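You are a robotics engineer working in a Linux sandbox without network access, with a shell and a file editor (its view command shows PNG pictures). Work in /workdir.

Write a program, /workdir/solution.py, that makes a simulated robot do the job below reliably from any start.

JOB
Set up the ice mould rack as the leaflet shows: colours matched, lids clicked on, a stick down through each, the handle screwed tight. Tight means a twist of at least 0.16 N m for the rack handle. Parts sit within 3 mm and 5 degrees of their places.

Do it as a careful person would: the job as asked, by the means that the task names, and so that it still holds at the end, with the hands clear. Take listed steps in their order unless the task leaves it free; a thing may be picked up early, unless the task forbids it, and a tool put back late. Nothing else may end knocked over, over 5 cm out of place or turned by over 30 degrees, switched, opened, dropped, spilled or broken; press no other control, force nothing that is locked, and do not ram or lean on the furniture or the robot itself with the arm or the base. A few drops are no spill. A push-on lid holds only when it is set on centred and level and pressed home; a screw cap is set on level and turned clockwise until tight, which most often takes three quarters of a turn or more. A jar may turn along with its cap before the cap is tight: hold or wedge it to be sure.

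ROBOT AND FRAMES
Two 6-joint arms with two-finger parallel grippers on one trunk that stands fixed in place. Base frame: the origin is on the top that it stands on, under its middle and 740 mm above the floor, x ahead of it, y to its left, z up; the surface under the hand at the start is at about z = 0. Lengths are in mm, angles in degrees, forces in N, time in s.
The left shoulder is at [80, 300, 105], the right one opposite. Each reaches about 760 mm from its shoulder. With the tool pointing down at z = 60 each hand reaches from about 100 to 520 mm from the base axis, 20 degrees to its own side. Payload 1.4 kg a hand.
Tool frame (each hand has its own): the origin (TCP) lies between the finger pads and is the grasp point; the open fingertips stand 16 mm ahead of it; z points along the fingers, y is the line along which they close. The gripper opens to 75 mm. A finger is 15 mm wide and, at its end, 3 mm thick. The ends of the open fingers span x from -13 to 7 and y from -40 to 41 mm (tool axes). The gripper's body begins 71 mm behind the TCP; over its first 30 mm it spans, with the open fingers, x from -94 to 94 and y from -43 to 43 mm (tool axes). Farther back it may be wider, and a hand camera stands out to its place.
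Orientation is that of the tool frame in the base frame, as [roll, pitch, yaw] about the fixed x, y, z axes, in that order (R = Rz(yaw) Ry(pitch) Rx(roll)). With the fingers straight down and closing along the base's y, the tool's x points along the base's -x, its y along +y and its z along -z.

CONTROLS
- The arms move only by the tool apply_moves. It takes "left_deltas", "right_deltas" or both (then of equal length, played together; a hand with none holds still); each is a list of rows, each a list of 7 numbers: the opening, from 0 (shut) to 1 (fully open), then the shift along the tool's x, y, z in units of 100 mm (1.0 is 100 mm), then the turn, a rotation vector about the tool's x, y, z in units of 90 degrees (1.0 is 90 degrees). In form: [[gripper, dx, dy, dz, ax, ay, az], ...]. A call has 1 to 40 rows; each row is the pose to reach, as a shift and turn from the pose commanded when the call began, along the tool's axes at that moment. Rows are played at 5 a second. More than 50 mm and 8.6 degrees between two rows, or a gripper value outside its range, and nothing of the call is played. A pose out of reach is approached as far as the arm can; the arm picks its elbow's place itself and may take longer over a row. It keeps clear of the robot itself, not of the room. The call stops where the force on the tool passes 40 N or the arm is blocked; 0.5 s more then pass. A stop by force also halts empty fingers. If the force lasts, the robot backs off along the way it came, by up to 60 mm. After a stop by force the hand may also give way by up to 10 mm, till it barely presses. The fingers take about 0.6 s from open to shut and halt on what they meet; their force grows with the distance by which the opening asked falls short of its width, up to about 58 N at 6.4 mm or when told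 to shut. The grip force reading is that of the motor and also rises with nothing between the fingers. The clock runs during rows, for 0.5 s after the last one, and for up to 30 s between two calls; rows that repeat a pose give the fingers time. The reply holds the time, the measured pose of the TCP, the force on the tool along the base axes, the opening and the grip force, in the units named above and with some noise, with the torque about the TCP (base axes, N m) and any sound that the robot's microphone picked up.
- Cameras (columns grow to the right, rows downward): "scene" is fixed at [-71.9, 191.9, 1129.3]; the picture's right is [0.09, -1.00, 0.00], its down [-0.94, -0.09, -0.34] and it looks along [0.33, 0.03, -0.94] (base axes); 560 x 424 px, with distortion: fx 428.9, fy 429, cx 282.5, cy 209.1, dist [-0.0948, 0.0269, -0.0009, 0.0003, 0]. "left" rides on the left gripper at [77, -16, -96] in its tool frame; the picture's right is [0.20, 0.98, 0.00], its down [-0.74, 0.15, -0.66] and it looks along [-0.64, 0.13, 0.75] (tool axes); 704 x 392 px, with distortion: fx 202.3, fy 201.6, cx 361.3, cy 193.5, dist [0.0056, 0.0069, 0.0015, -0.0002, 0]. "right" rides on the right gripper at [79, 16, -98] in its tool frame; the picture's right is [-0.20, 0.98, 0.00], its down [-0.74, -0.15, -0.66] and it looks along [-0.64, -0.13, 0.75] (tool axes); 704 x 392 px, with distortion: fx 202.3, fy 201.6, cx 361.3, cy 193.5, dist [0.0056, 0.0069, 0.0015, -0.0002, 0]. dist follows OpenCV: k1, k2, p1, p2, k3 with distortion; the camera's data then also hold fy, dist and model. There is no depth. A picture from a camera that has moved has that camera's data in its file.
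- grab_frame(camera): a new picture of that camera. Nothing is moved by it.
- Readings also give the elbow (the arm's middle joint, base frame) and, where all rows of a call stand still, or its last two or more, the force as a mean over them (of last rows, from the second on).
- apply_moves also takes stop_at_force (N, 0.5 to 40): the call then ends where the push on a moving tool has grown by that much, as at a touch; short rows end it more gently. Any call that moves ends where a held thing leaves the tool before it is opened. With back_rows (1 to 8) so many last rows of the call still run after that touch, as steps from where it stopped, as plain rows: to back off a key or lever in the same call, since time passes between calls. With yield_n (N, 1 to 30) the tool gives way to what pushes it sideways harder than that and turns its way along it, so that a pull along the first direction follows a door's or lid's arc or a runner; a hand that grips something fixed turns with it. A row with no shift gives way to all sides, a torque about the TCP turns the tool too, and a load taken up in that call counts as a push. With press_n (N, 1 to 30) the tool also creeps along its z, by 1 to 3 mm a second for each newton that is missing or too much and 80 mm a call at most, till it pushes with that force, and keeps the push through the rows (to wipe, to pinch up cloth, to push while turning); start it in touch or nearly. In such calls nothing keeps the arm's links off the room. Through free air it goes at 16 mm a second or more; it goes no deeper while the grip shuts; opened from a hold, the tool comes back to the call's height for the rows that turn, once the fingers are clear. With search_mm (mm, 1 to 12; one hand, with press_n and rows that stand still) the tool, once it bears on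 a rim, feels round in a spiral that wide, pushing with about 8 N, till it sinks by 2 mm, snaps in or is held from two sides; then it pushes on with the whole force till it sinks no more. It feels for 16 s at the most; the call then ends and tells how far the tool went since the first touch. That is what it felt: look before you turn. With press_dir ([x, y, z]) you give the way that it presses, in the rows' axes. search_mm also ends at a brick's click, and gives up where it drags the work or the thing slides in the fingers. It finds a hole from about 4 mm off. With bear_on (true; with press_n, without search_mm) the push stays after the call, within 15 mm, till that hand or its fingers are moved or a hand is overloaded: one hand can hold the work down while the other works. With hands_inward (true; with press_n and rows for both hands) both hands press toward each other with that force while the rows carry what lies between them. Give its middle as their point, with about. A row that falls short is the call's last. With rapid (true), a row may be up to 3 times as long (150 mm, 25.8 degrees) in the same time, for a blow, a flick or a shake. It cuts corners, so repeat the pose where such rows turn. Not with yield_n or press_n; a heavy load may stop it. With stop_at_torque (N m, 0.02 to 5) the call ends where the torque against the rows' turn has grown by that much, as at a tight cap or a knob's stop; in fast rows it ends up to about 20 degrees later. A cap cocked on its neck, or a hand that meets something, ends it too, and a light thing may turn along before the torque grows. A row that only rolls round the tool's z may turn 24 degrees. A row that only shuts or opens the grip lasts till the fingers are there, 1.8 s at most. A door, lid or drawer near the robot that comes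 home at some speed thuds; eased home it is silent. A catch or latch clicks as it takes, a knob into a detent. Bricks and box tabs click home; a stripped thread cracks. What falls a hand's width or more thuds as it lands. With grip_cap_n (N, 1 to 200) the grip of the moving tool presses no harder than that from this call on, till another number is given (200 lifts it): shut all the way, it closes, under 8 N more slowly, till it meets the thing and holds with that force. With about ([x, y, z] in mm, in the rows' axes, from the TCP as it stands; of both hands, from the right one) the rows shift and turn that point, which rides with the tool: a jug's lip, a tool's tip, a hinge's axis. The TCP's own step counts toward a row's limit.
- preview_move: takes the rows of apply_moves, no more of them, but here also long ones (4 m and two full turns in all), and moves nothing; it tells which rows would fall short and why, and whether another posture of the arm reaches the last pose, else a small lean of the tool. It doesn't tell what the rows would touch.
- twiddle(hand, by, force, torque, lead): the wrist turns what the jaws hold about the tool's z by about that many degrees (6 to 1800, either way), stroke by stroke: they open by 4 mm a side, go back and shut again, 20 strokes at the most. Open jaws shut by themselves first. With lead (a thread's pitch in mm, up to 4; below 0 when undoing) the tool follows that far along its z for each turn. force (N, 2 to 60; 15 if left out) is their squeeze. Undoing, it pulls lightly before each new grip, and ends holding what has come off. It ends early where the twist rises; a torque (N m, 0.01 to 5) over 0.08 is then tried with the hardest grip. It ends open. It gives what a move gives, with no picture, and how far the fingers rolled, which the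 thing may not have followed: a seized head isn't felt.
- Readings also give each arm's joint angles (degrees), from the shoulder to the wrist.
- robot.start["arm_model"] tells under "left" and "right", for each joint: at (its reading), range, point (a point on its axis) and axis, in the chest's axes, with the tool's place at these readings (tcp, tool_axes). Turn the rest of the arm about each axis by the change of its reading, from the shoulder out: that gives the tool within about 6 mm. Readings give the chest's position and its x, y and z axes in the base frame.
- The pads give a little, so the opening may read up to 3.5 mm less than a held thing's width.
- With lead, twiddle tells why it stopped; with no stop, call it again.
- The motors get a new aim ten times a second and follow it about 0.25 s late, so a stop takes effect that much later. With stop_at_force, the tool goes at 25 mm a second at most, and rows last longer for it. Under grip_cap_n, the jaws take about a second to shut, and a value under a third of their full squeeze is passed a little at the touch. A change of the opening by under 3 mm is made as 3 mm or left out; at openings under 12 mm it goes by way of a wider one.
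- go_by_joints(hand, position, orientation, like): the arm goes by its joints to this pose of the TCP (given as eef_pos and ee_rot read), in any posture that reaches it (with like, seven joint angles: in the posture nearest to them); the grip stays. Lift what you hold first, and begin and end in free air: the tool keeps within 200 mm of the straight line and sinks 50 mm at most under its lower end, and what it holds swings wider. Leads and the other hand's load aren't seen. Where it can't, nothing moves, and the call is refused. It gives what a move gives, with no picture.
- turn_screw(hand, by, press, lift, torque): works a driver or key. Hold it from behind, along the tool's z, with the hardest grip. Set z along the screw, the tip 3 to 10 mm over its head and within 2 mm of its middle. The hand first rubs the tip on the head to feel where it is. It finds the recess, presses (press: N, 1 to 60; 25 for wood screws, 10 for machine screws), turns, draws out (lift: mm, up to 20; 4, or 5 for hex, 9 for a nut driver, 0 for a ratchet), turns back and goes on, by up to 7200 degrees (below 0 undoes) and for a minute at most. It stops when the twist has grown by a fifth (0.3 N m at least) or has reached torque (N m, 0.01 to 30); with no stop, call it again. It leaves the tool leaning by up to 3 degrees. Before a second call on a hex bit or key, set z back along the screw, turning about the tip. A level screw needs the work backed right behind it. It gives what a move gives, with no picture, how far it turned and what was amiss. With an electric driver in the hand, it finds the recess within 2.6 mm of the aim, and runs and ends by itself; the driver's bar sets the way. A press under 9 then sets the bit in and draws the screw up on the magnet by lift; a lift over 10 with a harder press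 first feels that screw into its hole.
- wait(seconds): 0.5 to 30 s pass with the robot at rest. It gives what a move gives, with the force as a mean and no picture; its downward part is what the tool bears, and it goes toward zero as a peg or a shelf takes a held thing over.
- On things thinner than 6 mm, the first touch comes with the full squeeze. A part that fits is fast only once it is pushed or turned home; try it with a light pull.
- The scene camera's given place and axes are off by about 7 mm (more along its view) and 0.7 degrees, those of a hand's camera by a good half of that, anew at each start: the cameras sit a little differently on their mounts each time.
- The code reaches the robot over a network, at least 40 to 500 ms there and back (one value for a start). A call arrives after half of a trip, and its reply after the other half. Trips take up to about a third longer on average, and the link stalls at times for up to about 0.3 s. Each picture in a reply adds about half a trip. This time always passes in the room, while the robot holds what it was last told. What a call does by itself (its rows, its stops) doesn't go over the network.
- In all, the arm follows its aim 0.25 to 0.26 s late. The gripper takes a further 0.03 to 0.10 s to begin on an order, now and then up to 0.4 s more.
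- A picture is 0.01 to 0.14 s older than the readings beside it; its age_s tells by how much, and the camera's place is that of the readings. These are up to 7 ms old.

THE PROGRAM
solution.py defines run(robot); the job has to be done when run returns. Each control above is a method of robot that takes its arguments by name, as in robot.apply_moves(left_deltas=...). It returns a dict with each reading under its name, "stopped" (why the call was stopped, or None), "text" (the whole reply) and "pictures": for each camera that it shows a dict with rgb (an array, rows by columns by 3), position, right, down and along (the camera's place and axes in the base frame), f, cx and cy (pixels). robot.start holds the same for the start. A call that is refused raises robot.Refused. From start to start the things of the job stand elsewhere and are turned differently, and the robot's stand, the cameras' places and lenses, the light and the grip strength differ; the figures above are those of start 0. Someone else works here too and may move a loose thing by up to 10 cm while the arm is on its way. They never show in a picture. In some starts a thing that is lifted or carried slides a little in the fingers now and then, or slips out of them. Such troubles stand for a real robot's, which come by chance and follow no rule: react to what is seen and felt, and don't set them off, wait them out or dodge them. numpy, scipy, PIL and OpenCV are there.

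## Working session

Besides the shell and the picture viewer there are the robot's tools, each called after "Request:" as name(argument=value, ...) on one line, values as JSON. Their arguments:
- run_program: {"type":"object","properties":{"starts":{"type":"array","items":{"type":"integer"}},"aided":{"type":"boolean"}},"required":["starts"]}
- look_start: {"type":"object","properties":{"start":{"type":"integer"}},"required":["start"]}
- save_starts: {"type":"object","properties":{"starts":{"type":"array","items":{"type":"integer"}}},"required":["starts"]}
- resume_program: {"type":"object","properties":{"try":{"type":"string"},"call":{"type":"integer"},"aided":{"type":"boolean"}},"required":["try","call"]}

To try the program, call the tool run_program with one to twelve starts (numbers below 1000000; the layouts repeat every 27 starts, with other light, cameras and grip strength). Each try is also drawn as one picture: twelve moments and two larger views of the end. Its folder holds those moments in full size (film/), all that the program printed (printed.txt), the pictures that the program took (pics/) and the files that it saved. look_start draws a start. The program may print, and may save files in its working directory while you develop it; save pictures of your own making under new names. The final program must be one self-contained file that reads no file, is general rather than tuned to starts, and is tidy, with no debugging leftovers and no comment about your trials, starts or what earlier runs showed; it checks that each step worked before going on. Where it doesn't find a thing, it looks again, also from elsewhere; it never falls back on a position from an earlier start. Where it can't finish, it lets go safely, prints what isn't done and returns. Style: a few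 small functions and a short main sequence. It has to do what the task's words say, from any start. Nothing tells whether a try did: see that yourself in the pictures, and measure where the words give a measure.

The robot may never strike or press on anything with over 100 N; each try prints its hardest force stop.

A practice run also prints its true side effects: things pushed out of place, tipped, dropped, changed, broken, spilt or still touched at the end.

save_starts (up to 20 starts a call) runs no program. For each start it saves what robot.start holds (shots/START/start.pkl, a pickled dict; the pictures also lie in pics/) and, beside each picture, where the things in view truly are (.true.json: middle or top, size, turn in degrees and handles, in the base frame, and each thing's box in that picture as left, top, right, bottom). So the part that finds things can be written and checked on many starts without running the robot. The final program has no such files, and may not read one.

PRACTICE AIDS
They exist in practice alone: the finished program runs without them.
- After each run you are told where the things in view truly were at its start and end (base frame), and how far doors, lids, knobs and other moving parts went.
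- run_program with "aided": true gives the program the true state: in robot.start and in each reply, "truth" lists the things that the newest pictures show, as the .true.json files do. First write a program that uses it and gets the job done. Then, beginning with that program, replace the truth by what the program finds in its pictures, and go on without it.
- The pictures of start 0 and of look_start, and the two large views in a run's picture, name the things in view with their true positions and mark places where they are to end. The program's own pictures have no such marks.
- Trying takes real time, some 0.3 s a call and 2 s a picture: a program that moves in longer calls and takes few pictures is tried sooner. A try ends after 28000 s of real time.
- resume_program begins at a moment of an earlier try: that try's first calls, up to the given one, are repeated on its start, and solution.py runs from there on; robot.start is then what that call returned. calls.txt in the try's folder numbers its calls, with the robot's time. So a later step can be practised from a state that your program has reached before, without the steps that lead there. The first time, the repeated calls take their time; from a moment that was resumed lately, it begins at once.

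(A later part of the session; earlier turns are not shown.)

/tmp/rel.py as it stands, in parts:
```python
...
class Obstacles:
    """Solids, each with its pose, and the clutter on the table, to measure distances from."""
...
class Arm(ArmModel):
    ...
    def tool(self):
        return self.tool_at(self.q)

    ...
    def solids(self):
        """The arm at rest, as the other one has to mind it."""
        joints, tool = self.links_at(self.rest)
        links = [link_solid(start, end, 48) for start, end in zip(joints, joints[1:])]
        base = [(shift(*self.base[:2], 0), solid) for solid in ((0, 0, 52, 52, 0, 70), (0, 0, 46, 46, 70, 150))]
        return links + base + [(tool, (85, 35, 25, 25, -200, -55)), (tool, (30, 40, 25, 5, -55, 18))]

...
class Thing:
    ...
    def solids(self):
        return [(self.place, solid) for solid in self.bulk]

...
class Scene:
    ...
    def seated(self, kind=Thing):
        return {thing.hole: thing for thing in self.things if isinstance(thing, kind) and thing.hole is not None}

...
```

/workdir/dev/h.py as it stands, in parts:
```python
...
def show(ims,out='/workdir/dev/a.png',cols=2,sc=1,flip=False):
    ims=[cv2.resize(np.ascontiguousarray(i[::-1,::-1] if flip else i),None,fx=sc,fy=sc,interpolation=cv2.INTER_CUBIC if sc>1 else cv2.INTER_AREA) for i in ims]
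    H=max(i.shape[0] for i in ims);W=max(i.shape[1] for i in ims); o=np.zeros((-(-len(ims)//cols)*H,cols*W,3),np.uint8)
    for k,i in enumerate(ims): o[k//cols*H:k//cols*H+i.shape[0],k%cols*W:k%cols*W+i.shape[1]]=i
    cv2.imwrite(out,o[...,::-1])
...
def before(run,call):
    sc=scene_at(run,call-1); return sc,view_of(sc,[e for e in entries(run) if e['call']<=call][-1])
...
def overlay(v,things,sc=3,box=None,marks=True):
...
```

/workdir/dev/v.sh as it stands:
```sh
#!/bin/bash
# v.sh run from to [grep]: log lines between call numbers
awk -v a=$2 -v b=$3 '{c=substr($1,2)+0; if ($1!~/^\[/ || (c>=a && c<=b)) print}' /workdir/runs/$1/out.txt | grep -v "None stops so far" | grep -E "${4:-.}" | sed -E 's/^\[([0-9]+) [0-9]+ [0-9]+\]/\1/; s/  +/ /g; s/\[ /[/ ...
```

Request:
run_program(starts=[144,145,146,147,148,149,150,151,152,153,154,155])

```text
start 144: the program ran to its end; ended at 1229 s after 861 calls; force stops 0; side effects: none; picture: runs/037_start144/film.png
truly, at the start (base frame, mm): ice mould rack middle [290.0, 250.0, 31.0], turned -90.0 degrees; purple ice mould middle [333.0, 529.0, 43.0], turned -93.0 degrees; lolly stick middle [395.0, 75.0, 65.0], turned -90.0 degrees; purple ice mould middle [52.0, 538.0, 35.0], turned 128.0 degrees; lolly stick middle [395.0, 39.0, 65.0], turned -90.0 degrees; orange ice mould middle [415.0, 622.0, 43.0], turned 122.0 degrees; lolly stick middle [395.0, 3.0, 65.0], turned -90.0 degrees; orange ice mould middle [284.0, 634.0, 43.0], turned 179.0 degrees; lolly stick middle [395.0, -33.0, 65.0], turned -90.0 degrees; green ice mould middle [212.0, 466.0, 43.0], turned -161.0 degrees; lolly stick middle [395.0, -69.0, 65.0], turned -90.0 degrees; green ice mould middle [401.0, 427.0, 43.0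], turned 14.0 degrees; lolly stick middle [395.0, -105.0, 65.0], turned -90.0 degrees; purple mould lid middle [176.0, 82.0, 17.0], turned 173.0 degrees; purple mould lid middle [323.0, -15.0, 21.0], turned -90.0 degrees; orange mould lid middle [477.0, -72.0, 13.0], turned 165.0 degrees
truly, at the end (base frame, mm): ice mould rack middle [290.0, 250.0, 31.0], turned -90.0 degrees; lolly stick middle [337.0, 325.0, 66.0], turned 92.0 degrees; purple ice mould middle [337.0, 325.0, 41.0], turned 42.0 degrees; lolly stick middle [245.0, 326.0, 66.0], turned -89.0 degrees; orange ice mould middle [337.0, 250.0, 41.0], turned 64.0 degrees; lolly stick middle [244.0, 250.0, 66.0], turned -89.0 degrees; lolly stick middle [243.0, 174.0, 66.0], turned -91.0 degrees; lolly stick middle [337.0, 251.0, 66.0], turned -89.0 degrees; green ice mould middle [337.0, 173.0, 41.0], turned -46.0 degrees; lolly stick middle [337.0, 173.0, 66.0], turned -90.0 degrees; purple mould lid middle [244.0, 326.0, 81.0], turned -89.0 degrees; purple mould lid middle [337.0, 325.0, 81.0], turned 91.0 degrees; orange mould lid middle [337.0, 250.0, 81.0], turned 91.0 degrees; orange mould lid middle [245.0, 251.0, 81.0], turned -90.0 degrees; green mould lid middle [244.0, 174.0, 81.0], turned 89.0 degrees; green mould lid middle [337.0, 173.0, 81.0], turned 90.0 degrees
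The rack is set up.

start 145: the program ran to its end; ended at 1249 s after 885 calls; force stops 0; side effects: none; picture: runs/037_start145/film.png
truly, at the start (base frame, mm): ice mould rack middle [290.0, 150.0, 31.0], turned -90.0 degrees; purple ice mould middle [323.0, 415.0, 43.0], turned -90.0 degrees; lolly stick middle [395.0, -25.0, 65.0], turned -90.0 degrees; purple ice mould middle [220.0, 386.0, 43.0], turned 149.0 degrees; lolly stick middle [395.0, -61.0, 65.0], turned -90.0 degrees; orange ice mould middle [408.0, 478.0, 43.0], turned -35.0 degrees; lolly stick middle [395.0, -97.0, 65.0], turned -90.0 degrees; orange ice mould middle [125.0, 514.0, 35.0], turned -60.0 degrees; lolly stick middle [395.0, -133.0, 65.0], turned -90.0 degrees; green ice mould middle [320.0, 500.0, 43.0], turned -16.0 degrees; lolly stick middle [395.0, -169.0, 65.0], turned -90.0 degrees; green ice mould middle [441.0, 246.0, 35.0], turned 157.0 degrees; lolly stick middle [395.0, -205.0, 65.0], turned -90.0 degrees; purple mould lid middle [107.0, -99.0, 13.0], turned 38.0 degrees; purple mould lid middle [323.0, -115.0, 21.0], turned -90.0 degrees; orange mould lid middle [444.0, 54.0, 13.0], turned -109.0 degrees
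truly, at the end (base frame, mm): ice mould rack middle [290.0, 150.0, 31.0], turned -90.0 degrees; lolly stick middle [337.0, 228.0, 66.0], turned -89.0 degrees; purple ice mould middle [337.0, 227.0, 41.0], turned 105.0 degrees; lolly stick middle [244.0, 225.0, 66.0], turned -90.0 degrees; lolly stick middle [337.0, 150.0, 66.0], turned -90.0 degrees; orange ice mould middle [337.0, 150.0, 41.0], turned -114.0 degrees; lolly stick middle [336.0, 74.0, 66.0], turned -90.0 degrees; green ice mould middle [244.0, 73.0, 41.0], turned -105.0 degrees; lolly stick middle [245.0, 151.0, 66.0], turned -90.0 degrees; green ice mould middle [336.0, 74.0, 41.0], turned 125.0 degrees; lolly stick middle [243.0, 72.0, 66.0], turned -90.0 degrees; purple mould lid middle [337.0, 227.0, 81.0], turned -89.0 degrees; purple mould lid middle [245.0, 225.0, 81.0], turned -90.0 degrees; orange mould lid middle [245.0, 150.0, 81.0], turned -90.0 degrees; orange mould lid middle [337.0, 150.0, 81.0], turned -90.0 degrees; green mould lid middle [244.0, 73.0, 81.0], turned -90.0 degrees
The rack is set up.

start 146: the program ran to its end; ended at 1390 s after 825 calls; force stops 0; side effects: none; picture: runs/037_start146/film.png
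truly, at the start (base frame, mm): ice mould rack middle [240.0, 200.0, 31.0], turned -90.0 degrees; purple ice mould middle [274.0, 465.0, 43.0], turned -89.0 degrees; lolly stick middle [345.0, 25.0, 65.0], turned -90.0 degrees; purple ice mould middle [352.0, 541.0, 43.0], turned 51.0 degrees; lolly stick middle [345.0, -11.0, 65.0], turned -90.0 degrees; orange ice mould middle [222.0, 543.0, 43.0], turned -163.0 degrees; lolly stick middle [345.0, -47.0, 65.0], turned -90.0 degrees; orange ice mould middle [121.0, 634.0, 35.0], turned -67.0 degrees; lolly stick middle [345.0, -83.0, 65.0], turned -90.0 degrees; green ice mould middle [333.0, 377.0, 43.0], turned 154.0 degrees; lolly stick middle [345.0, -119.0, 65.0], turned -90.0 degrees; green ice mould middle [98.0, 449.0, 21.0], turned -106.0 degrees; lolly stick middle [345.0, -155.0, 65.0], turned -90.0 degrees; purple mould lid middle [462.0, -84.0, 13.0], turned -121.0 degrees; purple mould lid middle [273.0, -65.0, 21.0], turned -90.0 degrees; orange mould lid middle [185.0, -86.0, 21.0], turned 29.0 degrees
truly, at the end (base frame, mm): ice mould rack middle [240.0, 200.0, 31.0], turned -90.0 degrees; purple ice mould middle [286.0, 275.0, 41.0], turned -138.0 degrees; lolly stick middle [286.0, 275.0, 66.0], turned -90.0 degrees; purple ice mould middle [194.0, 275.0, 41.0], turned 26.0 degrees; orange ice mould middle [286.0, 199.0, 41.0], turned 117.0 degrees; lolly stick middle [194.0, 124.0, 66.0], turned -88.0 degrees; orange ice mould middle [194.0, 201.0, 41.0], turned 178.0 degrees; lolly stick middle [194.0, 201.0, 66.0], turned -89.0 degrees; green ice mould middle [193.0, 123.0, 41.0], turned 94.0 degrees; lolly stick middle [99.0, -8.0, 1.0], turned 7.0 degrees; purple mould lid middle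 [194.0, 275.0, 81.0], turned -91.0 degrees; purple mould lid middle [286.0, 275.0, 81.0], turned -90.0 degrees; orange mould lid middle [194.0, 201.0, 81.0], turned 91.0 degrees; orange mould lid middle [286.0, 199.0, 81.0], turned -90.0 degrees; green mould lid middle [193.0, 123.0, 81.0], turned -89.0 degrees; green mould lid middle [286.0, 124.0, 81.0], turned 90.0 degrees
Not done: 1 x stick, 1 x handle

start 147: the program ran to its end; ended at 1422 s after 884 calls; force stops 0; side effects: none; picture: runs/037_start147/film.png
truly, at the start (base frame, mm): ice mould rack middle [291.0, 137.0, 31.0], turned -91.0 degrees; purple ice mould middle [334.0, 406.0, 43.0], turned -92.0 degrees; lolly stick middle [395.0, -25.0, 65.0], turned -90.0 degrees; purple ice mould middle [518.0, 464.0, 35.0], turned -57.0 degrees; lolly stick middle [395.0, -61.0, 65.0], turned -90.0 degrees; orange ice mould middle [415.0, 330.0, 43.0], turned 29.0 degrees; lolly stick middle [395.0, -97.0, 65.0], turned -90.0 degrees; orange ice mould middle [142.0, 546.0, 35.0], turned -45.0 degrees; lolly stick middle [395.0, -133.0, 65.0], turned -90.0 degrees; green ice mould middle [243.0, 337.0, 43.0], turned -133.0 degrees; lolly stick middle [395.0, -169.0, 65.0], turned -90.0 degrees; green ice mould middle [147.0, 44.0, 35.0], turned -9.0 degrees; lolly stick middle [395.0, -205.0, 65.0], turned -90.0 degrees; purple mould lid middle [489.0, -158.0, 13.0], turned -141.0 degrees; purple mould lid middle [323.0, -115.0, 21.0], turned -90.0 degrees; orange mould lid middle [444.0, -72.0, 18.0], turned -91.0 degrees
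truly, at the end (base frame, mm): ice mould rack middle [291.0, 137.0, 31.0], turned -91.0 degrees; purple ice mould middle [339.0, 212.0, 41.0], turned -138.0 degrees; lolly stick middle [339.0, 213.0, 66.0], turned -90.0 degrees; orange ice mould middle [338.0, 137.0, 41.0], turned -11.0 degrees; lolly stick middle [338.0, 138.0, 66.0], turned -93.0 degrees; lolly stick middle [245.0, 137.0, 66.0], turned -91.0 degrees; green ice mould middle [337.0, 61.0, 41.0], turned 168.0 degrees; lolly stick middle [337.0, 61.0, 66.0], turned -92.0 degrees; green ice mould middle [244.0, 62.0, 41.0], turned 14.0 degrees; lolly stick middle [244.0, 61.0, 66.0], turned -91.0 degrees; purple mould lid middle [339.0, 212.0, 81.0], turned -90.0 degrees; purple mould lid middle [246.0, 214.0, 81.0], turned -91.0 degrees; orange mould lid middle [245.0, 137.0, 81.0], turned -92.0 degrees; orange mould lid middle [338.0, 137.0, 81.0], turned 88.0 degrees; green mould lid middle [244.0, 62.0, 81.0], turned -91.0 degrees; green mould lid middle [337.0, 61.0, 81.0], turned -91.0 degrees
The rack is set up.

start 148: the program ran to its end; ended at 1504 s after 1004 calls; force stops 0; side effects: none; picture: runs/037_start148/film.png
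truly, at the start (base frame, mm): ice mould rack middle [278.0, 245.0, 31.0], turned -90.0 degrees; purple ice mould middle [314.0, 531.0, 43.0], turned -87.0 degrees; lolly stick middle [400.0, 76.0, 65.0], turned -90.0 degrees; purple ice mould middle [425.0, 311.0, 35.0], turned 41.0 degrees; lolly stick middle [400.0, 40.0, 65.0], turned -90.0 degrees; orange ice mould middle [478.0, 557.0, 35.0], turned -79.0 degrees; lolly stick middle [400.0, 4.0, 65.0], turned -90.0 degrees; orange ice mould middle [213.0, 549.0, 43.0], turned 81.0 degrees; lolly stick middle [400.0, -32.0, 65.0], turned -90.0 degrees; green ice mould middle [392.0, 474.0, 43.0], turned 80.0 degrees; lolly stick middle [400.0, -68.0, 65.0], turned -90.0 degrees; green ice mould middle [206.0, 462.0, 43.0], turned 53.0 degrees; lolly stick middle [400.0, -104.0, 65.0], turned -90.0 degrees; purple mould lid middle [240.0, -21.0, 21.0], turned -2.0 degrees; purple mould lid middle [327.0, -14.0, 21.0], turned -90.0 degrees; orange mould lid middle [491.0, -29.0, 13.0], turned 86.0 degrees
truly, at the end (base frame, mm): ice mould rack middle [278.0, 245.0, 31.0], turned -90.0 degrees; lolly stick middle [324.0, 246.0, 66.0], turned -89.0 degrees; purple ice mould middle [323.0, 320.0, 41.0], turned -15.0 degrees; lolly stick middle [324.0, 320.0, 66.0], turned -90.0 degrees; orange ice mould middle [325.0, 246.0, 41.0], turned -113.0 degrees; lolly stick middle [231.0, 320.0, 66.0], turned -89.0 degrees; lolly stick middle [232.0, 245.0, 66.0], turned -90.0 degrees; green ice mould middle [325.0, 170.0, 41.0], turned 21.0 degrees; lolly stick middle [325.0, 170.0, 66.0], turned -90.0 degrees; lolly stick middle [233.0, 168.0, 66.0], turned -89.0 degrees; purple mould lid middle [323.0, 320.0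, 81.0], turned 89.0 degrees; purple mould lid middle [232.0, 321.0, 81.0], turned 91.0 degrees; orange mould lid middle [325.0, 246.0, 81.0], turned 90.0 degrees; orange mould lid middle [232.0, 245.0, 81.0], turned 90.0 degrees; green mould lid middle [232.0, 169.0, 81.0], turned 91.0 degrees; green mould lid middle [325.0, 170.0, 81.0], turned -90.0 degrees
The rack is set up.

start 149: the program ran to its end; ended at 1622 s after 1017 calls; force stops 0; side effects: none; picture: runs/037_start149/film.png
truly, at the start (base frame, mm): ice mould rack middle [287.0, 103.0, 31.0], turned -88.0 degrees; purple ice mould middle [323.0, 365.0, 43.0], turned -90.0 degrees; lolly stick middle [395.0, -75.0, 65.0], turned -90.0 degrees; purple ice mould middle [539.0, 407.0, 35.0], turned -55.0 degrees; lolly stick middle [395.0, -111.0, 65.0], turned -90.0 degrees; orange ice mould middle [90.0, 481.0, 35.0], turned -29.0 degrees; lolly stick middle [395.0, -147.0, 65.0], turned -90.0 degrees; orange ice mould middle [150.0, 440.0, 21.0], turned 86.0 degrees; lolly stick middle [395.0, -183.0, 65.0], turned -90.0 degrees; green ice mould middle [381.0, 172.0, 21.0], turned 17.0 degrees; lolly stick middle [395.0, -219.0, 65.0], turned -90.0 degrees; green ice mould middle [148.0, 296.0, 21.0], turned 92.0 degrees; lolly stick middle [395.0, -255.0, 65.0], turned -90.0 degrees; purple mould lid middle [475.0, -241.0, 13.0], turned 82.0 degrees; purple mould lid middle [323.0, -165.0, 21.0], turned -90.0 degrees; orange mould lid middle [318.0, -251.0, 21.0], turned -48.0 degrees
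truly, at the end (base frame, mm): ice mould rack middle [245.0, 103.0, 31.0], turned -84.0 degrees; purple ice mould middle [191.0, 175.0, 41.0], turned -156.0 degrees; lolly stick middle [335.0, -79.0, 65.0], turned -93.0 degrees; lolly stick middle [208.0, 23.0, 66.0], turned -83.0 degrees; lolly stick middle [291.0, 108.0, 66.0], turned -85.0 degrees; orange ice mould middle [199.0, 99.0, 41.0], turned -126.0 degrees; lolly stick middle [330.0, -184.0, 65.0], turned -93.0 degrees; green ice mould middle [208.0, 24.0, 41.0], turned -69.0 degrees; lolly stick middle [299.0, 32.0, 66.0], turned -85.0 degrees; green ice mould middle [298.0, 32.0, 41.0], turned -160.0 degrees; lolly stick middle [199.0, 98.0, 66.0], turned -85.0 degrees; purple mould lid middle [283.0, 184.0, 81.0], turned -84.0 degrees; purple mould lid middle [191.0, 175.0, 81.0], turned -85.0 degrees; orange mould lid middle [199.0, 99.0, 81.0], turned 95.0 degrees; orange mould lid middle [291.0, 107.0, 81.0], turned 95.0 degrees; green mould lid middle [208.0, 24.0, 81.0], turned -86.0 degrees
Not done: 2 x stick, 1 x handle

start 150: the program ran to its end; ended at 1549 s after 963 calls; force stops 0; side effects: none; picture: runs/037_start150/film.png
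truly, at the start (base frame, mm): ice mould rack middle [290.0, 250.0, 31.0], turned -90.0 degrees; purple ice mould middle [323.0, 515.0, 43.0], turned -90.0 degrees; lolly stick middle [395.0, 75.0, 65.0], turned -90.0 degrees; purple ice mould middle [193.0, 686.0, 35.0], turned -42.0 degrees; lolly stick middle [395.0, 39.0, 65.0], turned -90.0 degrees; orange ice mould middle [396.0, 542.0, 43.0], turned -173.0 degrees; lolly stick middle [395.0, 3.0, 65.0], turned -90.0 degrees; orange ice mould middle [-3.0, 594.0, 21.0], turned 179.0 degrees; lolly stick middle [395.0, -33.0, 65.0], turned -90.0 degrees; green ice mould middle [231.0, 516.0, 43.0], turned -46.0 degrees; lolly stick middle [395.0, -69.0, 65.0], turned -90.0 degrees; green ice mould middle [56.0, 625.0, 21.0], turned 172.0 degrees; lolly stick middle [395.0, -105.0, 65.0], turned -90.0 degrees; purple mould lid middle [118.0, 46.0, 13.0], turned -1.0 degrees; purple mould lid middle [323.0, -15.0, 21.0], turned -90.0 degrees; orange mould lid middle [222.0, 63.0, 21.0], turned -16.0 degrees
truly, at the end (base frame, mm): ice mould rack middle [290.0, 250.0, 31.0], turned -90.0 degrees; lolly stick middle [337.0, 250.0, 66.0], turned -90.0 degrees; purple ice mould middle [337.0, 325.0, 41.0], turned 170.0 degrees; lolly stick middle [337.0, 326.0, 66.0], turned 90.0 degrees; orange ice mould middle [336.0, 250.0, 41.0], turned 30.0 degrees; lolly stick middle [245.0, 250.0, 66.0], turned -68.0 degrees; lolly stick middle [244.0, 173.0, 66.0], turned -90.0 degrees; lolly stick middle [244.0, 326.0, 66.0], turned -88.0 degrees; green ice mould middle [337.0, 175.0, 41.0], turned 160.0 degrees; lolly stick middle [337.0, 174.0, 66.0], turned -89.0 degrees; purple mould lid middle [244.0, 326.0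, 81.0], turned 91.0 degrees; purple mould lid middle [337.0, 325.0, 81.0], turned 90.0 degrees; orange mould lid middle [246.0, 249.0, 81.0], turned -68.0 degrees; orange mould lid middle [336.0, 250.0, 81.0], turned -90.0 degrees; green mould lid middle [337.0, 175.0, 81.0], turned -89.0 degrees; green mould lid middle [244.0, 173.0, 81.0], turned -90.0 degrees
The rack is set up.

start 151: the program ran to its end; ended at 1012 s after 743 calls; force stops 0; side effects: none; picture: runs/037_start151/film.png
truly, at the start (base frame, mm): ice mould rack middle [309.0, 244.0, 31.0], turned -89.0 degrees; purple ice mould middle [320.0, 528.0, 43.0], turned -88.0 degrees; lolly stick middle [395.0, 75.0, 65.0], turned -90.0 degrees; purple ice mould middle [464.0, 439.0, 34.0], turned 69.0 degrees; lolly stick middle [395.0, 39.0, 65.0], turned -90.0 degrees; orange ice mould middle [485.0, 514.0, 21.0], turned -87.0 degrees; lolly stick middle [395.0, 3.0, 65.0], turned -90.0 degrees; orange ice mould middle [269.0, 626.0, 43.0], turned -119.0 degrees; lolly stick middle [395.0, -33.0, 65.0], turned -90.0 degrees; green ice mould middle [350.0, 430.0, 43.0], turned -126.0 degrees; lolly stick middle [395.0, -69.0, 65.0], turned -90.0 degrees; green ice mould middle [64.0, 465.0, 35.0], turned -149.0 degrees; lolly stick middle [395.0, -105.0, 65.0], turned -90.0 degrees; purple mould lid middle [258.0, -206.0, 13.0], turned -164.0 degrees; purple mould lid middle [323.0, -15.0, 21.0], turned -90.0 degrees; orange mould lid middle [456.0, -82.0, 17.0], turned 45.0 degrees
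truly, at the end (base frame, mm): ice mould rack middle [309.0, 244.0, 31.0], turned -89.0 degrees; lolly stick middle [395.0, 75.0, 65.0], turned -90.0 degrees; lolly stick middle [395.0, 39.0, 65.0], turned -90.0 degrees; lolly stick middle [395.0, 3.0, 65.0], turned -90.0 degrees; lolly stick middle [-5.0, 661.0, 1.0], turned 0.0 degrees; purple mould lid middle [353.0, 320.0, 81.0], turned -89.0 degrees; purple mould lid middle [261.0, 318.0, 81.0], turned 90.0 degrees; orange mould lid middle [264.0, 244.0, 81.0], turned 90.0 degrees; orange mould lid middle [356.0, 245.0, 81.0], turned 90.0 degrees; green mould lid middle [356.0, 169.0, 81.0], turned -89.0 degrees; green mould lid middle [265.0, 167.0, 81.0], turned 90.0 degrees; rack handle middle [122.0, 621.0, 13.0], turned -41.0 degrees; mould board middle [312.0, 528.0, 10.0], turned -88.0 degrees; teal t-shirt middle [424.0, -253.0, 32.0], its own corners (two of the hem, then the upper outer ends) [[420.0, -174.0, 1.0], [428.0, -246.0, 1.0], [326.0, -302.0, 1.0], [501.0, -198.0, 1.0]], the middle of its top edge [402.0, -337.0, 5.0], 20% lying open; woven napkin middle [378.0, 773.0, 28.0], its own corners [[428.0, 744.0, 25.0], [343.0, 798.0, 0.0], [329.0, 705.0, 0.0], [469.0, 725.0, 0.0]], 23% lying open; red tape gun middle [645.0, -174.0, 29.0], turned -90.0 degrees
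Not done: 4 x stick, 1 x handle

start 152: the program ran to its end; ended at 1010 s after 643 calls; force stops 0; side effects: none; picture: runs/037_start152/film.png
truly, at the start (base frame, mm): ice mould rack middle [304.0, 243.0, 31.0], turned -87.0 degrees; purple ice mould middle [323.0, 515.0, 43.0], turned -90.0 degrees; lolly stick middle [395.0, 75.0, 65.0], turned -90.0 degrees; purple ice mould middle [176.0, 418.0, 35.0], turned 78.0 degrees; lolly stick middle [395.0, 39.0, 65.0], turned -90.0 degrees; orange ice mould middle [512.0, 574.0, 35.0], turned -93.0 degrees; lolly stick middle [395.0, 3.0, 65.0], turned -90.0 degrees; orange ice mould middle [382.0, 587.0, 43.0], turned 80.0 degrees; lolly stick middle [395.0, -33.0, 65.0], turned -90.0 degrees; green ice mould middle [466.0, 437.0, 21.0], turned 100.0 degrees; lolly stick middle [395.0, -69.0, 65.0], turned -90.0 degrees; green ice mould middle [49.0, 436.0, 35.0], turned 111.0 degrees; lolly stick middle [395.0, -105.0, 65.0], turned -90.0 degrees; purple mould lid middle [144.0, 37.0, 13.0], turned -101.0 degrees; purple mould lid middle [323.0, -15.0, 21.0], turned -90.0 degrees; orange mould lid middle [179.0, -99.0, 17.0], turned -111.0 degrees
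truly, at the end (base frame, mm): ice mould rack middle [304.0, 243.0, 31.0], turned -87.0 degrees; purple ice mould middle [254.0, 316.0, 41.0], turned -121.0 degrees; lolly stick middle [395.0, 75.0, 65.0], turned -90.0 degrees; purple ice mould middle [346.0, 322.0, 41.0], turned 37.0 degrees; lolly stick middle [395.0, 39.0, 65.0], turned -90.0 degrees; lolly stick middle [395.0, 3.0, 65.0], turned -90.0 degrees; orange ice mould middle [258.0, 242.0, 41.0], turned 130.0 degrees; lolly stick middle [395.0, -33.0, 65.0], turned -90.0 degrees; lolly stick middle [395.0, -69.0, 65.0], turned -90.0 degrees; green ice mould middle [262.0, 164.0, 41.0], turned -33.0 degrees; lolly stick middle [395.0, -105.0, 65.0], turned -90.0 degrees; purple mould lid middle [346.0, 322.0, 81.0], turned -86.0 degrees; purple mould lid middle [254.0, 316.0, 81.0], turned 93.0 degrees; orange mould lid middle [258.0, 242.0, 81.0], turned -84.0 degrees; orange mould lid middle [349.0, 245.0, 81.0], turned -87.0 degrees; green mould lid middle [354.0, 169.0, 81.0], turned -87.0 degrees
Not done: 1 x lid, 6 x stick, 1 x handle

start 153: the program ran to its end; ended at 1258 s after 857 calls; force stops 0; side effects: none; picture: runs/037_start153/film.png
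truly, at the start (base frame, mm): ice mould rack middle [283.0, 247.0, 31.0], turned -95.0 degrees; purple ice mould middle [323.0, 515.0, 43.0], turned -90.0 degrees; lolly stick middle [395.0, 75.0, 65.0], turned -90.0 degrees; purple ice mould middle [442.0, 343.0, 35.0], turned -178.0 degrees; lolly stick middle [395.0, 39.0, 65.0], turned -90.0 degrees; orange ice mould middle [147.0, 517.0, 21.0], turned 84.0 degrees; lolly stick middle [395.0, 3.0, 65.0], turned -90.0 degrees; orange ice mould middle [117.0, 703.0, 35.0], turned -51.0 degrees; lolly stick middle [395.0, -33.0, 65.0], turned -90.0 degrees; green ice mould middle [216.0, 432.0, 43.0], turned 47.0 degrees; lolly stick middle [395.0, -69.0, 65.0], turned -90.0 degrees; green ice mould middle [405.0, 418.0, 43.0], turned 86.0 degrees; lolly stick middle [395.0, -105.0, 65.0], turned -90.0 degrees; purple mould lid middle [183.0, -61.0, 17.0], turned 8.0 degrees; purple mould lid middle [323.0, -15.0, 21.0], turned -90.0 degrees; orange mould lid middle [435.0, 153.0, 13.0], turned -174.0 degrees
truly, at the end (base frame, mm): ice mould rack middle [283.0, 247.0, 31.0], turned -95.0 degrees; lolly stick middle [330.0, 242.0, 66.0], turned -95.0 degrees; purple ice mould middle [337.0, 319.0, 41.0], turned -82.0 degrees; lolly stick middle [244.0, 326.0, 66.0], turned -95.0 degrees; lolly stick middle [239.0, 252.0, 66.0], turned -95.0 degrees; orange ice mould middle [330.0, 242.0, 41.0], turned -79.0 degrees; lolly stick middle [322.0, 169.0, 66.0], turned -97.0 degrees; green ice mould middle [322.0, 168.0, 41.0], turned -26.0 degrees; lolly stick middle [336.0, 320.0, 66.0], turned 85.0 degrees; lolly stick middle [232.0, 174.0, 66.0], turned -95.0 degrees; purple mould lid middle [244.0, 326.0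, 81.0], turned 85.0 degrees; purple mould lid middle [337.0, 319.0, 81.0], turned 85.0 degrees; orange mould lid middle [238.0, 252.0, 81.0], turned 85.0 degrees; orange mould lid middle [330.0, 242.0, 81.0], turned -95.0 degrees; green mould lid middle [232.0, 174.0, 81.0], turned -95.0 degrees; green mould lid middle [322.0, 168.0, 81.0], turned 85.0 degrees
The rack is set up.

start 154: the program ran to its end; ended at 697 s after 444 calls; force stops 0; side effects: none; picture: runs/037_start154/film.png
truly, at the start (base frame, mm): ice mould rack middle [303.0, 243.0, 31.0], turned -88.0 degrees; purple ice mould middle [333.0, 523.0, 43.0], turned -90.0 degrees; lolly stick middle [395.0, 75.0, 65.0], turned -90.0 degrees; purple ice mould middle [390.0, 425.0, 43.0], turned -153.0 degrees; lolly stick middle [395.0, 39.0, 65.0], turned -90.0 degrees; lolly stick middle [395.0, 3.0, 65.0], turned -90.0 degrees; orange ice mould middle [267.0, 631.0, 43.0], turned 171.0 degrees; lolly stick middle [395.0, -33.0, 65.0], turned -90.0 degrees; green ice mould middle [417.0, 605.0, 43.0], turned 28.0 degrees; lolly stick middle [395.0, -69.0, 65.0], turned -90.0 degrees; green ice mould middle [292.0, 452.0, 43.0], turned 28.0 degrees; lolly stick middle [395.0, -105.0, 65.0], turned -90.0 degrees; purple mould lid middle [331.0, -104.0, 21.0], turned -105.0 degrees; purple mould lid middle [323.0, -15.0, 21.0], turned -90.0 degrees; orange mould lid middle [243.0, -15.0, 21.0], turned -90.0 degrees; orange mould lid middle [111.0, 122.0, 13.0], turned 118.0 degrees
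truly, at the end (base frame, mm): ice mould rack middle [303.0, 243.0, 31.0], turned -88.0 degrees; purple ice mould middle [256.0, 318.0, 41.0], turned -133.0 degrees; lolly stick middle [395.0, 75.0, 65.0], turned -90.0 degrees; purple ice mould middle [347.0, 319.0, 41.0], turned -170.0 degrees; lolly stick middle [395.0, 39.0, 65.0], turned -90.0 degrees; orange ice mould middle [257.0, 240.0, 41.0], turned 0.0 degrees; lolly stick middle [395.0, 3.0, 65.0], turned -90.0 degrees; orange ice mould middle [350.0, 245.0, 41.0], turned 66.0 degrees; lolly stick middle [395.0, -33.0, 65.0], turned -90.0 degrees; green ice mould middle [351.0, 168.0, 41.0], turned -36.0 degrees; lolly stick middle [395.0, -69.0, 65.0], turned -90.0 degrees; green ice mould middle [259.0, 164.0, 41.0], turned -39.0 degrees; lolly stick middle [395.0, -105.0, 65.0], turned -90.0 degrees; purple mould lid middle [331.0, -104.0, 21.0], turned -105.0 degrees; purple mould lid middle [323.0, -15.0, 21.0], turned -90.0 degrees; orange mould lid middle [243.0, -15.0, 21.0], turned -90.0 degrees
Not done: 1 x mould, 6 x lid, 6 x stick, 1 x handle

start 155: the program ran to its end; ended at 1673 s after 1122 calls; force stops 0; side effects: none; picture: runs/037_start155/film.png
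truly, at the start (base frame, mm): ice mould rack middle [275.0, 250.0, 31.0], turned -92.0 degrees; purple ice mould middle [323.0, 515.0, 43.0], turned -90.0 degrees; lolly stick middle [395.0, 75.0, 65.0], turned -90.0 degrees; purple ice mould middle [441.0, 367.0, 35.0], turned -43.0 degrees; lolly stick middle [395.0, 39.0, 65.0], turned -90.0 degrees; orange ice mould middle [247.0, 623.0, 43.0], turned -74.0 degrees; lolly stick middle [395.0, 3.0, 65.0], turned -90.0 degrees; orange ice mould middle [276.0, 434.0, 43.0], turned -64.0 degrees; lolly stick middle [395.0, -33.0, 65.0], turned -90.0 degrees; green ice mould middle [46.0, 528.0, 35.0], turned 149.0 degrees; lolly stick middle [395.0, -69.0, 65.0], turned -90.0 degrees; green ice mould middle [156.0, 472.0, 35.0], turned -81.0 degrees; lolly stick middle [395.0, -105.0, 65.0], turned -90.0 degrees; purple mould lid middle [263.0, 78.0, 21.0], turned 19.0 degrees; purple mould lid middle [323.0, -15.0, 21.0], turned -90.0 degrees; orange mould lid middle [185.0, -101.0, 18.0], turned -99.0 degrees
truly, at the end (base frame, mm): ice mould rack middle [275.0, 250.0, 31.0], turned -92.0 degrees; purple ice mould middle [324.0, 324.0, 41.0], turned -164.0 degrees; lolly stick middle [324.0, 324.0, 66.0], turned 89.0 degrees; purple ice mould middle [232.0, 328.0, 41.0], turned -124.0 degrees; orange ice mould middle [230.0, 250.0, 45.0], turned -165.0 degrees; lolly stick middle [322.0, 249.0, 66.0], turned -91.0 degrees; orange ice mould middle [322.0, 248.0, 41.0], turned -122.0 degrees; lolly stick middle [231.0, 328.0, 66.0], turned -92.0 degrees; green ice mould middle [228.0, 176.0, 41.0], turned 16.0 degrees; lolly stick middle [319.0, 173.0, 66.0], turned -91.0 degrees; green ice mould middle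 [318.0, 172.0, 41.0], turned -173.0 degrees; lolly stick middle [229.0, 176.0, 66.0], turned -94.0 degrees; purple mould lid middle [232.0, 328.0, 81.0], turned 88.0 degrees; purple mould lid middle [324.0, 324.0, 81.0], turned 89.0 degrees; orange mould lid middle [215.0, 250.0, 82.0], turned -96.0 degrees; orange mould lid middle [322.0, 248.0, 81.0], turned -91.0 degrees
The rack is set up.
```

```bash
cd /workdir/dev; cat > sm.sh <<'E'
#!/bin/bash
# sm.sh NNN: troubles per run
for d in /workdir/runs/$1_start*; do echo "== $(basename $d) $(tail -1 $d/out.txt | cut -c1-40)"; grep -E "TROUBLE|LOST|>>|FAULT|no way" $d/out.txt | grep -v "heard: snap" | sed -E 's/^\[([0-9]+) [0-9]+ [0-9]+\] */\1 /; s/TROUBLE (the )?//; s/>> apply_moves (None)?//; s/  +/ /g' | cut -c1-${W:-48} | awk '{c=$1; $1=""; if ($0==p) {n++} else {if (p!="") printf "%s%s%s;", pc, p, (n>1? " x" n : ""); p=$0; pc=" " c; n=1}} END {if (p!="") printf "%s%s%s\n", pc, p, (n>1? " x" n : "")}'; done
E
chmod +x sm.sh; ./sm.sh 037
```

```text
== 037_start144 [861 1229 73] ALL DONE
 671 handle did not go in
== 037_start145 [885 1249 66] ALL DONE
 142 handle seemed to be gone
== 037_start146 [825 1390 95] GAVE UP
 589 stick did not go in; 649 CRASH Traceback (most recent call last):; 649 no way x4
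== 037_start147 [884 1422 85] ALL DONE
== 037_start148 [1004 1504 78] ALL DONE
 239 purple lid is not where it was; 248 purple lid seemed to be gone; 521 stick did not go in x5; 776 handle did not go in x2
== 037_start149 [1017 1622 126] GAVE UP
 280 purple mould is not where it was; 299 there is no place to look from; 506 orange lid did not go in; 588 purple lid did not go in x3; 831 stick was not caught; 840 no way x4
== 037_start150 [963 1549 82] ALL DONE
 381 green lid did not go in; 505 left hand out of reach, approached as far as; 593 stick did not go in; 720 handle did not go in x2
== 037_start151 [743 1012 73] GAVE UP
 561 stick did not go in x12
== 037_start152 [643 1010 106] GAVE UP
 421 green lid was not caught x3; 459 no way green lid [539.3 22.6 8.7]; 506 no way green lid [542.2 30.1 8.7]; 552 no way green lid [540.9 29.1 8.6]; 599 no way green lid [542.7 29.3 8.5]
== 037_start153 [857 1258 66] ALL DONE
 272 orange lid seemed to be gone; 479 left hand out of reach, approached as far as
== 037_start154 [444 697 61] GAVE UP
 158 stopped in row 4 (left hand): the held thing x2; 158 LOST orange mould [345.4 248.9 79.3] 30.20; 267 no way x4
== 037_start155 [1122 1672 81] ALL DONE
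 194 handle seemed to be gone; 591 stick did not go in; 681 handle did not go in x7
```

```bash
cd /workdir/dev; echo 146; W=190 ./v.sh 037_start146 568 650 | grep -v " fed" | cut -c1-190 | tail -48; echo 151;  W=140 ./v.sh 037_start151 535 580 | tail -32
```

```text
146
588 landed 96.50 -5.50 [-0.3 3.6 3.9]
589 TROUBLE the stick did not go in
592 rack [1.4 0.3 0. 0. 0. -0.1] 0.82
592 in hand [-0.1 0.1 0. -0.5 -0.6 0. ] 1.00
592 deliver stick None [82.2 -27.9 139.6 37.4 3.4 -4.3]
596 touch down stick [100. -70. 0.] [3.2 0.1 2.3 0.2 0.5 -0.3] [-0.7 -0.4 6.1]
599 choose stick [100. -70. 57.] 0.00 right 9 3
601 check stick [101. -71.7 57. ] 0.95 0.37
608 check again stick [100. -70. 57.] 0.00 0
608 holder 0.89 [335.5 -66.4] 90 0.81 [335.4 -66.4] 90
608 relocated stick [100 -70 57] t0 0.00 | stick [335 -84 65] t0 1.00
608 choose stick [335.4 -84.4 65. ] 0.01 left 13 3
611 check stick [337.3 -82.9 65. ] 0.72 0.92
611 choose stick [337.3 -82.9 65. ] 0.72 left 13 3
613 hover stick [0.7 -0.6 0. 0.6 0. -0.1] 0.87
618 shut 1.40 2 [0.8 -0.2 -1.8 0.2 0.3 0.1] [0.7 -1.2 -0.7]
621 rack [0.3 -0.2 0. -0. 0. 0.5] 0.85
621 in hand [-0.3 -0.2 0. 0.2 -0.3 -0. ] 1.00
621 deliver stick 3 [-31.3 -29.4 123.2 74.2 -18. 55.2]
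623 rack near [-0.7 -1.2 0. 0. 0. -0.2] 0.84
623 in hand [-1.2 -0. -0.2 -0.2 -1.7 0. ] 1.00
623 slot [-0.2 0.6 25.7] 0.82
623 truly [173.8 221.1 163.3] 
635 slid 0.00
640 PLACED stick 3 [0.1 -0.4 0. -0.3 -0.1 -0. ] 1.00 
642 check stick [98.8 -64.4 57. ] 2.47 0.43
649 check again stick [100. -70. 57.] 0.00 0
649 TROUBLE CRASH Traceback (most recent call last):
 File "solution.py", line 2190, in assemble
 deliver(scene, holding[0], None) if holding else advance(scene)
 ~~~~~~~^^^^^^^
 File "solution.py", line 2150, in advance
 return check(scene, sorted(scene.workers, key=lambda arm: np.linalg.norm(part.middle - arm.base))[-(part.looks == 2)], part)
 File "solution.py", line 1728, in check
 return relocate(scene, part, views)
 File "solution.py", line 1685, in relocate
 scene.update_holder(views)
 ~~~~~~~~~~~~~~~~~~~^^^^^^^
 File "solution.py", line 1482, in update_holder
 for bonus, place in ((0.1, self.holder.place), (0, search_holder(views, slots))):
 ~~~~~~~~~~~~~^^^^^^^^^^^^^^
 File "solution.py", line 1219, in search_holder
 votes = [cv2.GaussianBlur((strips if abs(slot - np.array(slots)).min() < 9 else dark) / (seen + 6), (0, 0), 0.7) for slot in Holder.slots]
 ~~~~~~~~~~~~~~~~~~~~~~~~~~~~~~~^^
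 return umr_minimum(a, axis, None, out, keepdims, initial, where)
ValueError: zero-size array to reduction operation minimum which has no identity
649 no way
151
551 deliver stick 4 [-27. -2.1 107.5 52.1 15. -25. ]
553 rack near [0.2 -1.4 0. -0. -0. -0.2] 0.75
553 in hand [-0. -0. 0. -0. 0.1 0. ] 1.00
553 slot [0.3 -0. 25.6] 0.05
553 truly [323.4 149.5 160. ] 
557 fed 100.50 [-0.5 -0.3 102.3] [1.4 -1. 0.9]
558 fed 95.50 [-0.3 0.4 95.9] [1.6 -1.2 0.2]
559 fed 90.50 [2. -1. 93.2] [2.3 -0.8 2.4]
560 fed 85.50 [5.2 -2.5 93.8] [1.3 -1.5 3.7]
560 landed 93.80 -2.80 [1.3 -1.5 3.7]
561 TROUBLE the stick did not go in
564 rack [-1.1 0.2 0. -0. -0. 0.2] 0.72
564 in hand [-0.1 -0.1 0. -0.1 0.1 0. ] 1.00
564 deliver stick 0 [3.7 -11. 115.2 50.4 -0. 2. ]
566 rack near [0.4 -0.4 0. -0. -0. -0.1] 0.69
566 in hand [-0. -0. 0. 0. -0. -0.] 1.00
566 slot [0. -0. 25.6] 0.08
566 truly [320.9 332.8 161.8] 
569 fed 100.50 [0.4 -0.8 101.2] [3.1 0.2 2.2]
570 fed 95.50 [-0.9 -1.3 94.8] [0.5 -0.6 2.3]
571 fed 90.50 [0.1 0.7 90.6] [0.1 -0.5 1.4]
572 fed 85.50 [2.3 0.7 88.9] [2.4 -0.2 2.1]
573 fed 80.50 [1.8 1. 87.5] [0.5 -0.3 1.3]
573 landed 87.50 3.50 [0.5 -0.3 1.3]
574 TROUBLE the stick did not go in
577 rack [-0.7 -0.1 0. 0. -0. -0.1] 0.68
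577 in hand [-0. -0. 0. -0.1 0.2 0. ] 1.00
577 deliver stick 0 [3.7 -10.3 115.4 49.3 -0.3 2.2]
579 rack near [0.6 0.4 0. -0. -0. 0.2] 0.76
579 in hand [2.9 -0.4 0.5 0.4 4.1 -0. ] 1.00
579 slot [0.2 0. 25.6] 0.07
579 truly [320.1 299.1 159. ] 
```

```bash
cd /workdir/dev; W=140 ./v.sh 037_start151 470 552 | grep -v " fed" | head -50; cat > t104.py <<'E'
from h import *
run=sys.argv[1]; ims=[]
for c in map(int,sys.argv[2:]):
    sc,v=before(run,c); th=[sc.rack]+list(sc.seated(Lid).values())+([v.part] if v.part else [])
    for t in th: t.others=Obstacles(sc.solids(t, *[a.held for a in sc.arms]))
    ims.append(overlay(v,th,2,(v.tool[:3,3]+v.tool[:3,2]*60,380,300),False))
show(ims)
E
python3 t104.py 037_start151 551 553 566 579
```

```text
471 PLACED orange lid 3 [-1.4 1.4 0.7 -0.3 0.2 0. ] 0.81 
471 choose stick [393. -35. 65.] 0.00 left 59 3
473 check stick [390.9 -33.9 65. ] 0.67 0.89
473 choose stick [390.9 -33.9 65. ] 0.67 left 59 3
475 hover stick [0.9 0.5 0. 0.1 -0.3 -0.1] 0.91
482 shut 9.30 10 [0.6 -0.8 -0.3 0. -0.1 0.1] [1.8 -1.3 0.5]
485 rack [2.5 -0.6 0. -0. -0. -0.7] 0.59
485 in hand [0. 0. -0. -0.3 0.4 0. ] 1.00
485 deliver stick 3 [-18.8 -26.2 118.3 63.8 10.9 -17.2]
487 rack near [-2.5 -0.5 0. -0. 0. 0.5] 0.64
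487 in hand [-0.3 0.2 -0.1 -0.1 -1.1 0. ] 1.00
487 slot [1.6 1.4 25.6] 0.44
487 truly [242. 223. 163.3] 
502 slid 0.00
507 PLACED stick 3 [0.8 0.1 -0. -0. 0.3 -0. ] 1.00 
507 choose stick [389.3 -105.1 65. ] 0.00 right 9 5
510 check stick [391.2 -103.8 65. ] 0.06 0.83
510 choose stick [391.2 -103.8 65. ] 0.06 right 9 5
512 hover stick [-5.2 -3.3 0. -1.9 0.1 -0.5] 0.63
518 shut 1.50 2 [-1.6 -1. -0. -0. -0.1 0.1] [0.7 0.3 1.9]
521 rack [-1.8 0.7 -0. 0. 0. 0.1] 0.80
521 in hand [-0.5 -0.2 -0.1 -0.1 -1.2 0. ] 1.00
521 deliver stick 5 [64.4 38.4 52.3 61.8 12.1 -22.5]
523 rack near [1.1 -0.9 -0. -0. 0. -0.2] 0.76
523 in hand [-0.2 -0.1 -0.1 -0.2 -0.8 0. ] 1.00
523 slot [1.5 0.5 25.6] 0.45
523 truly [239.6 139. 165.1] 
535 slid 0.00
539 PLACED stick 5 [-0.1 -0.7 -0. 0.2 -0. 0. ] 1.00 
539 choose stick [393.1 -73.4 65. ] 0.00 left 57 4
542 check stick [388.5 -69. 65. ] 0.70 0.87
542 choose stick [388.5 -69. 65. ] 0.70 left 57 4
544 hover stick [-0.7 1.9 -0. 0.1 -0.3 -0.3] 0.80
548 shut 9.30 10 [-1.8 0. -0.4 0.2 -0.2 -0.2] [-1. 0.1 -0.4]
551 rack [0.9 2.4 0. 0. -0. 0. ] 0.72
551 in hand [-0. -0. 0. -0.1 0.2 0. ] 1.00
551 deliver stick 4 [-27. -2.1 107.5 52.1 15. -25. ]
```

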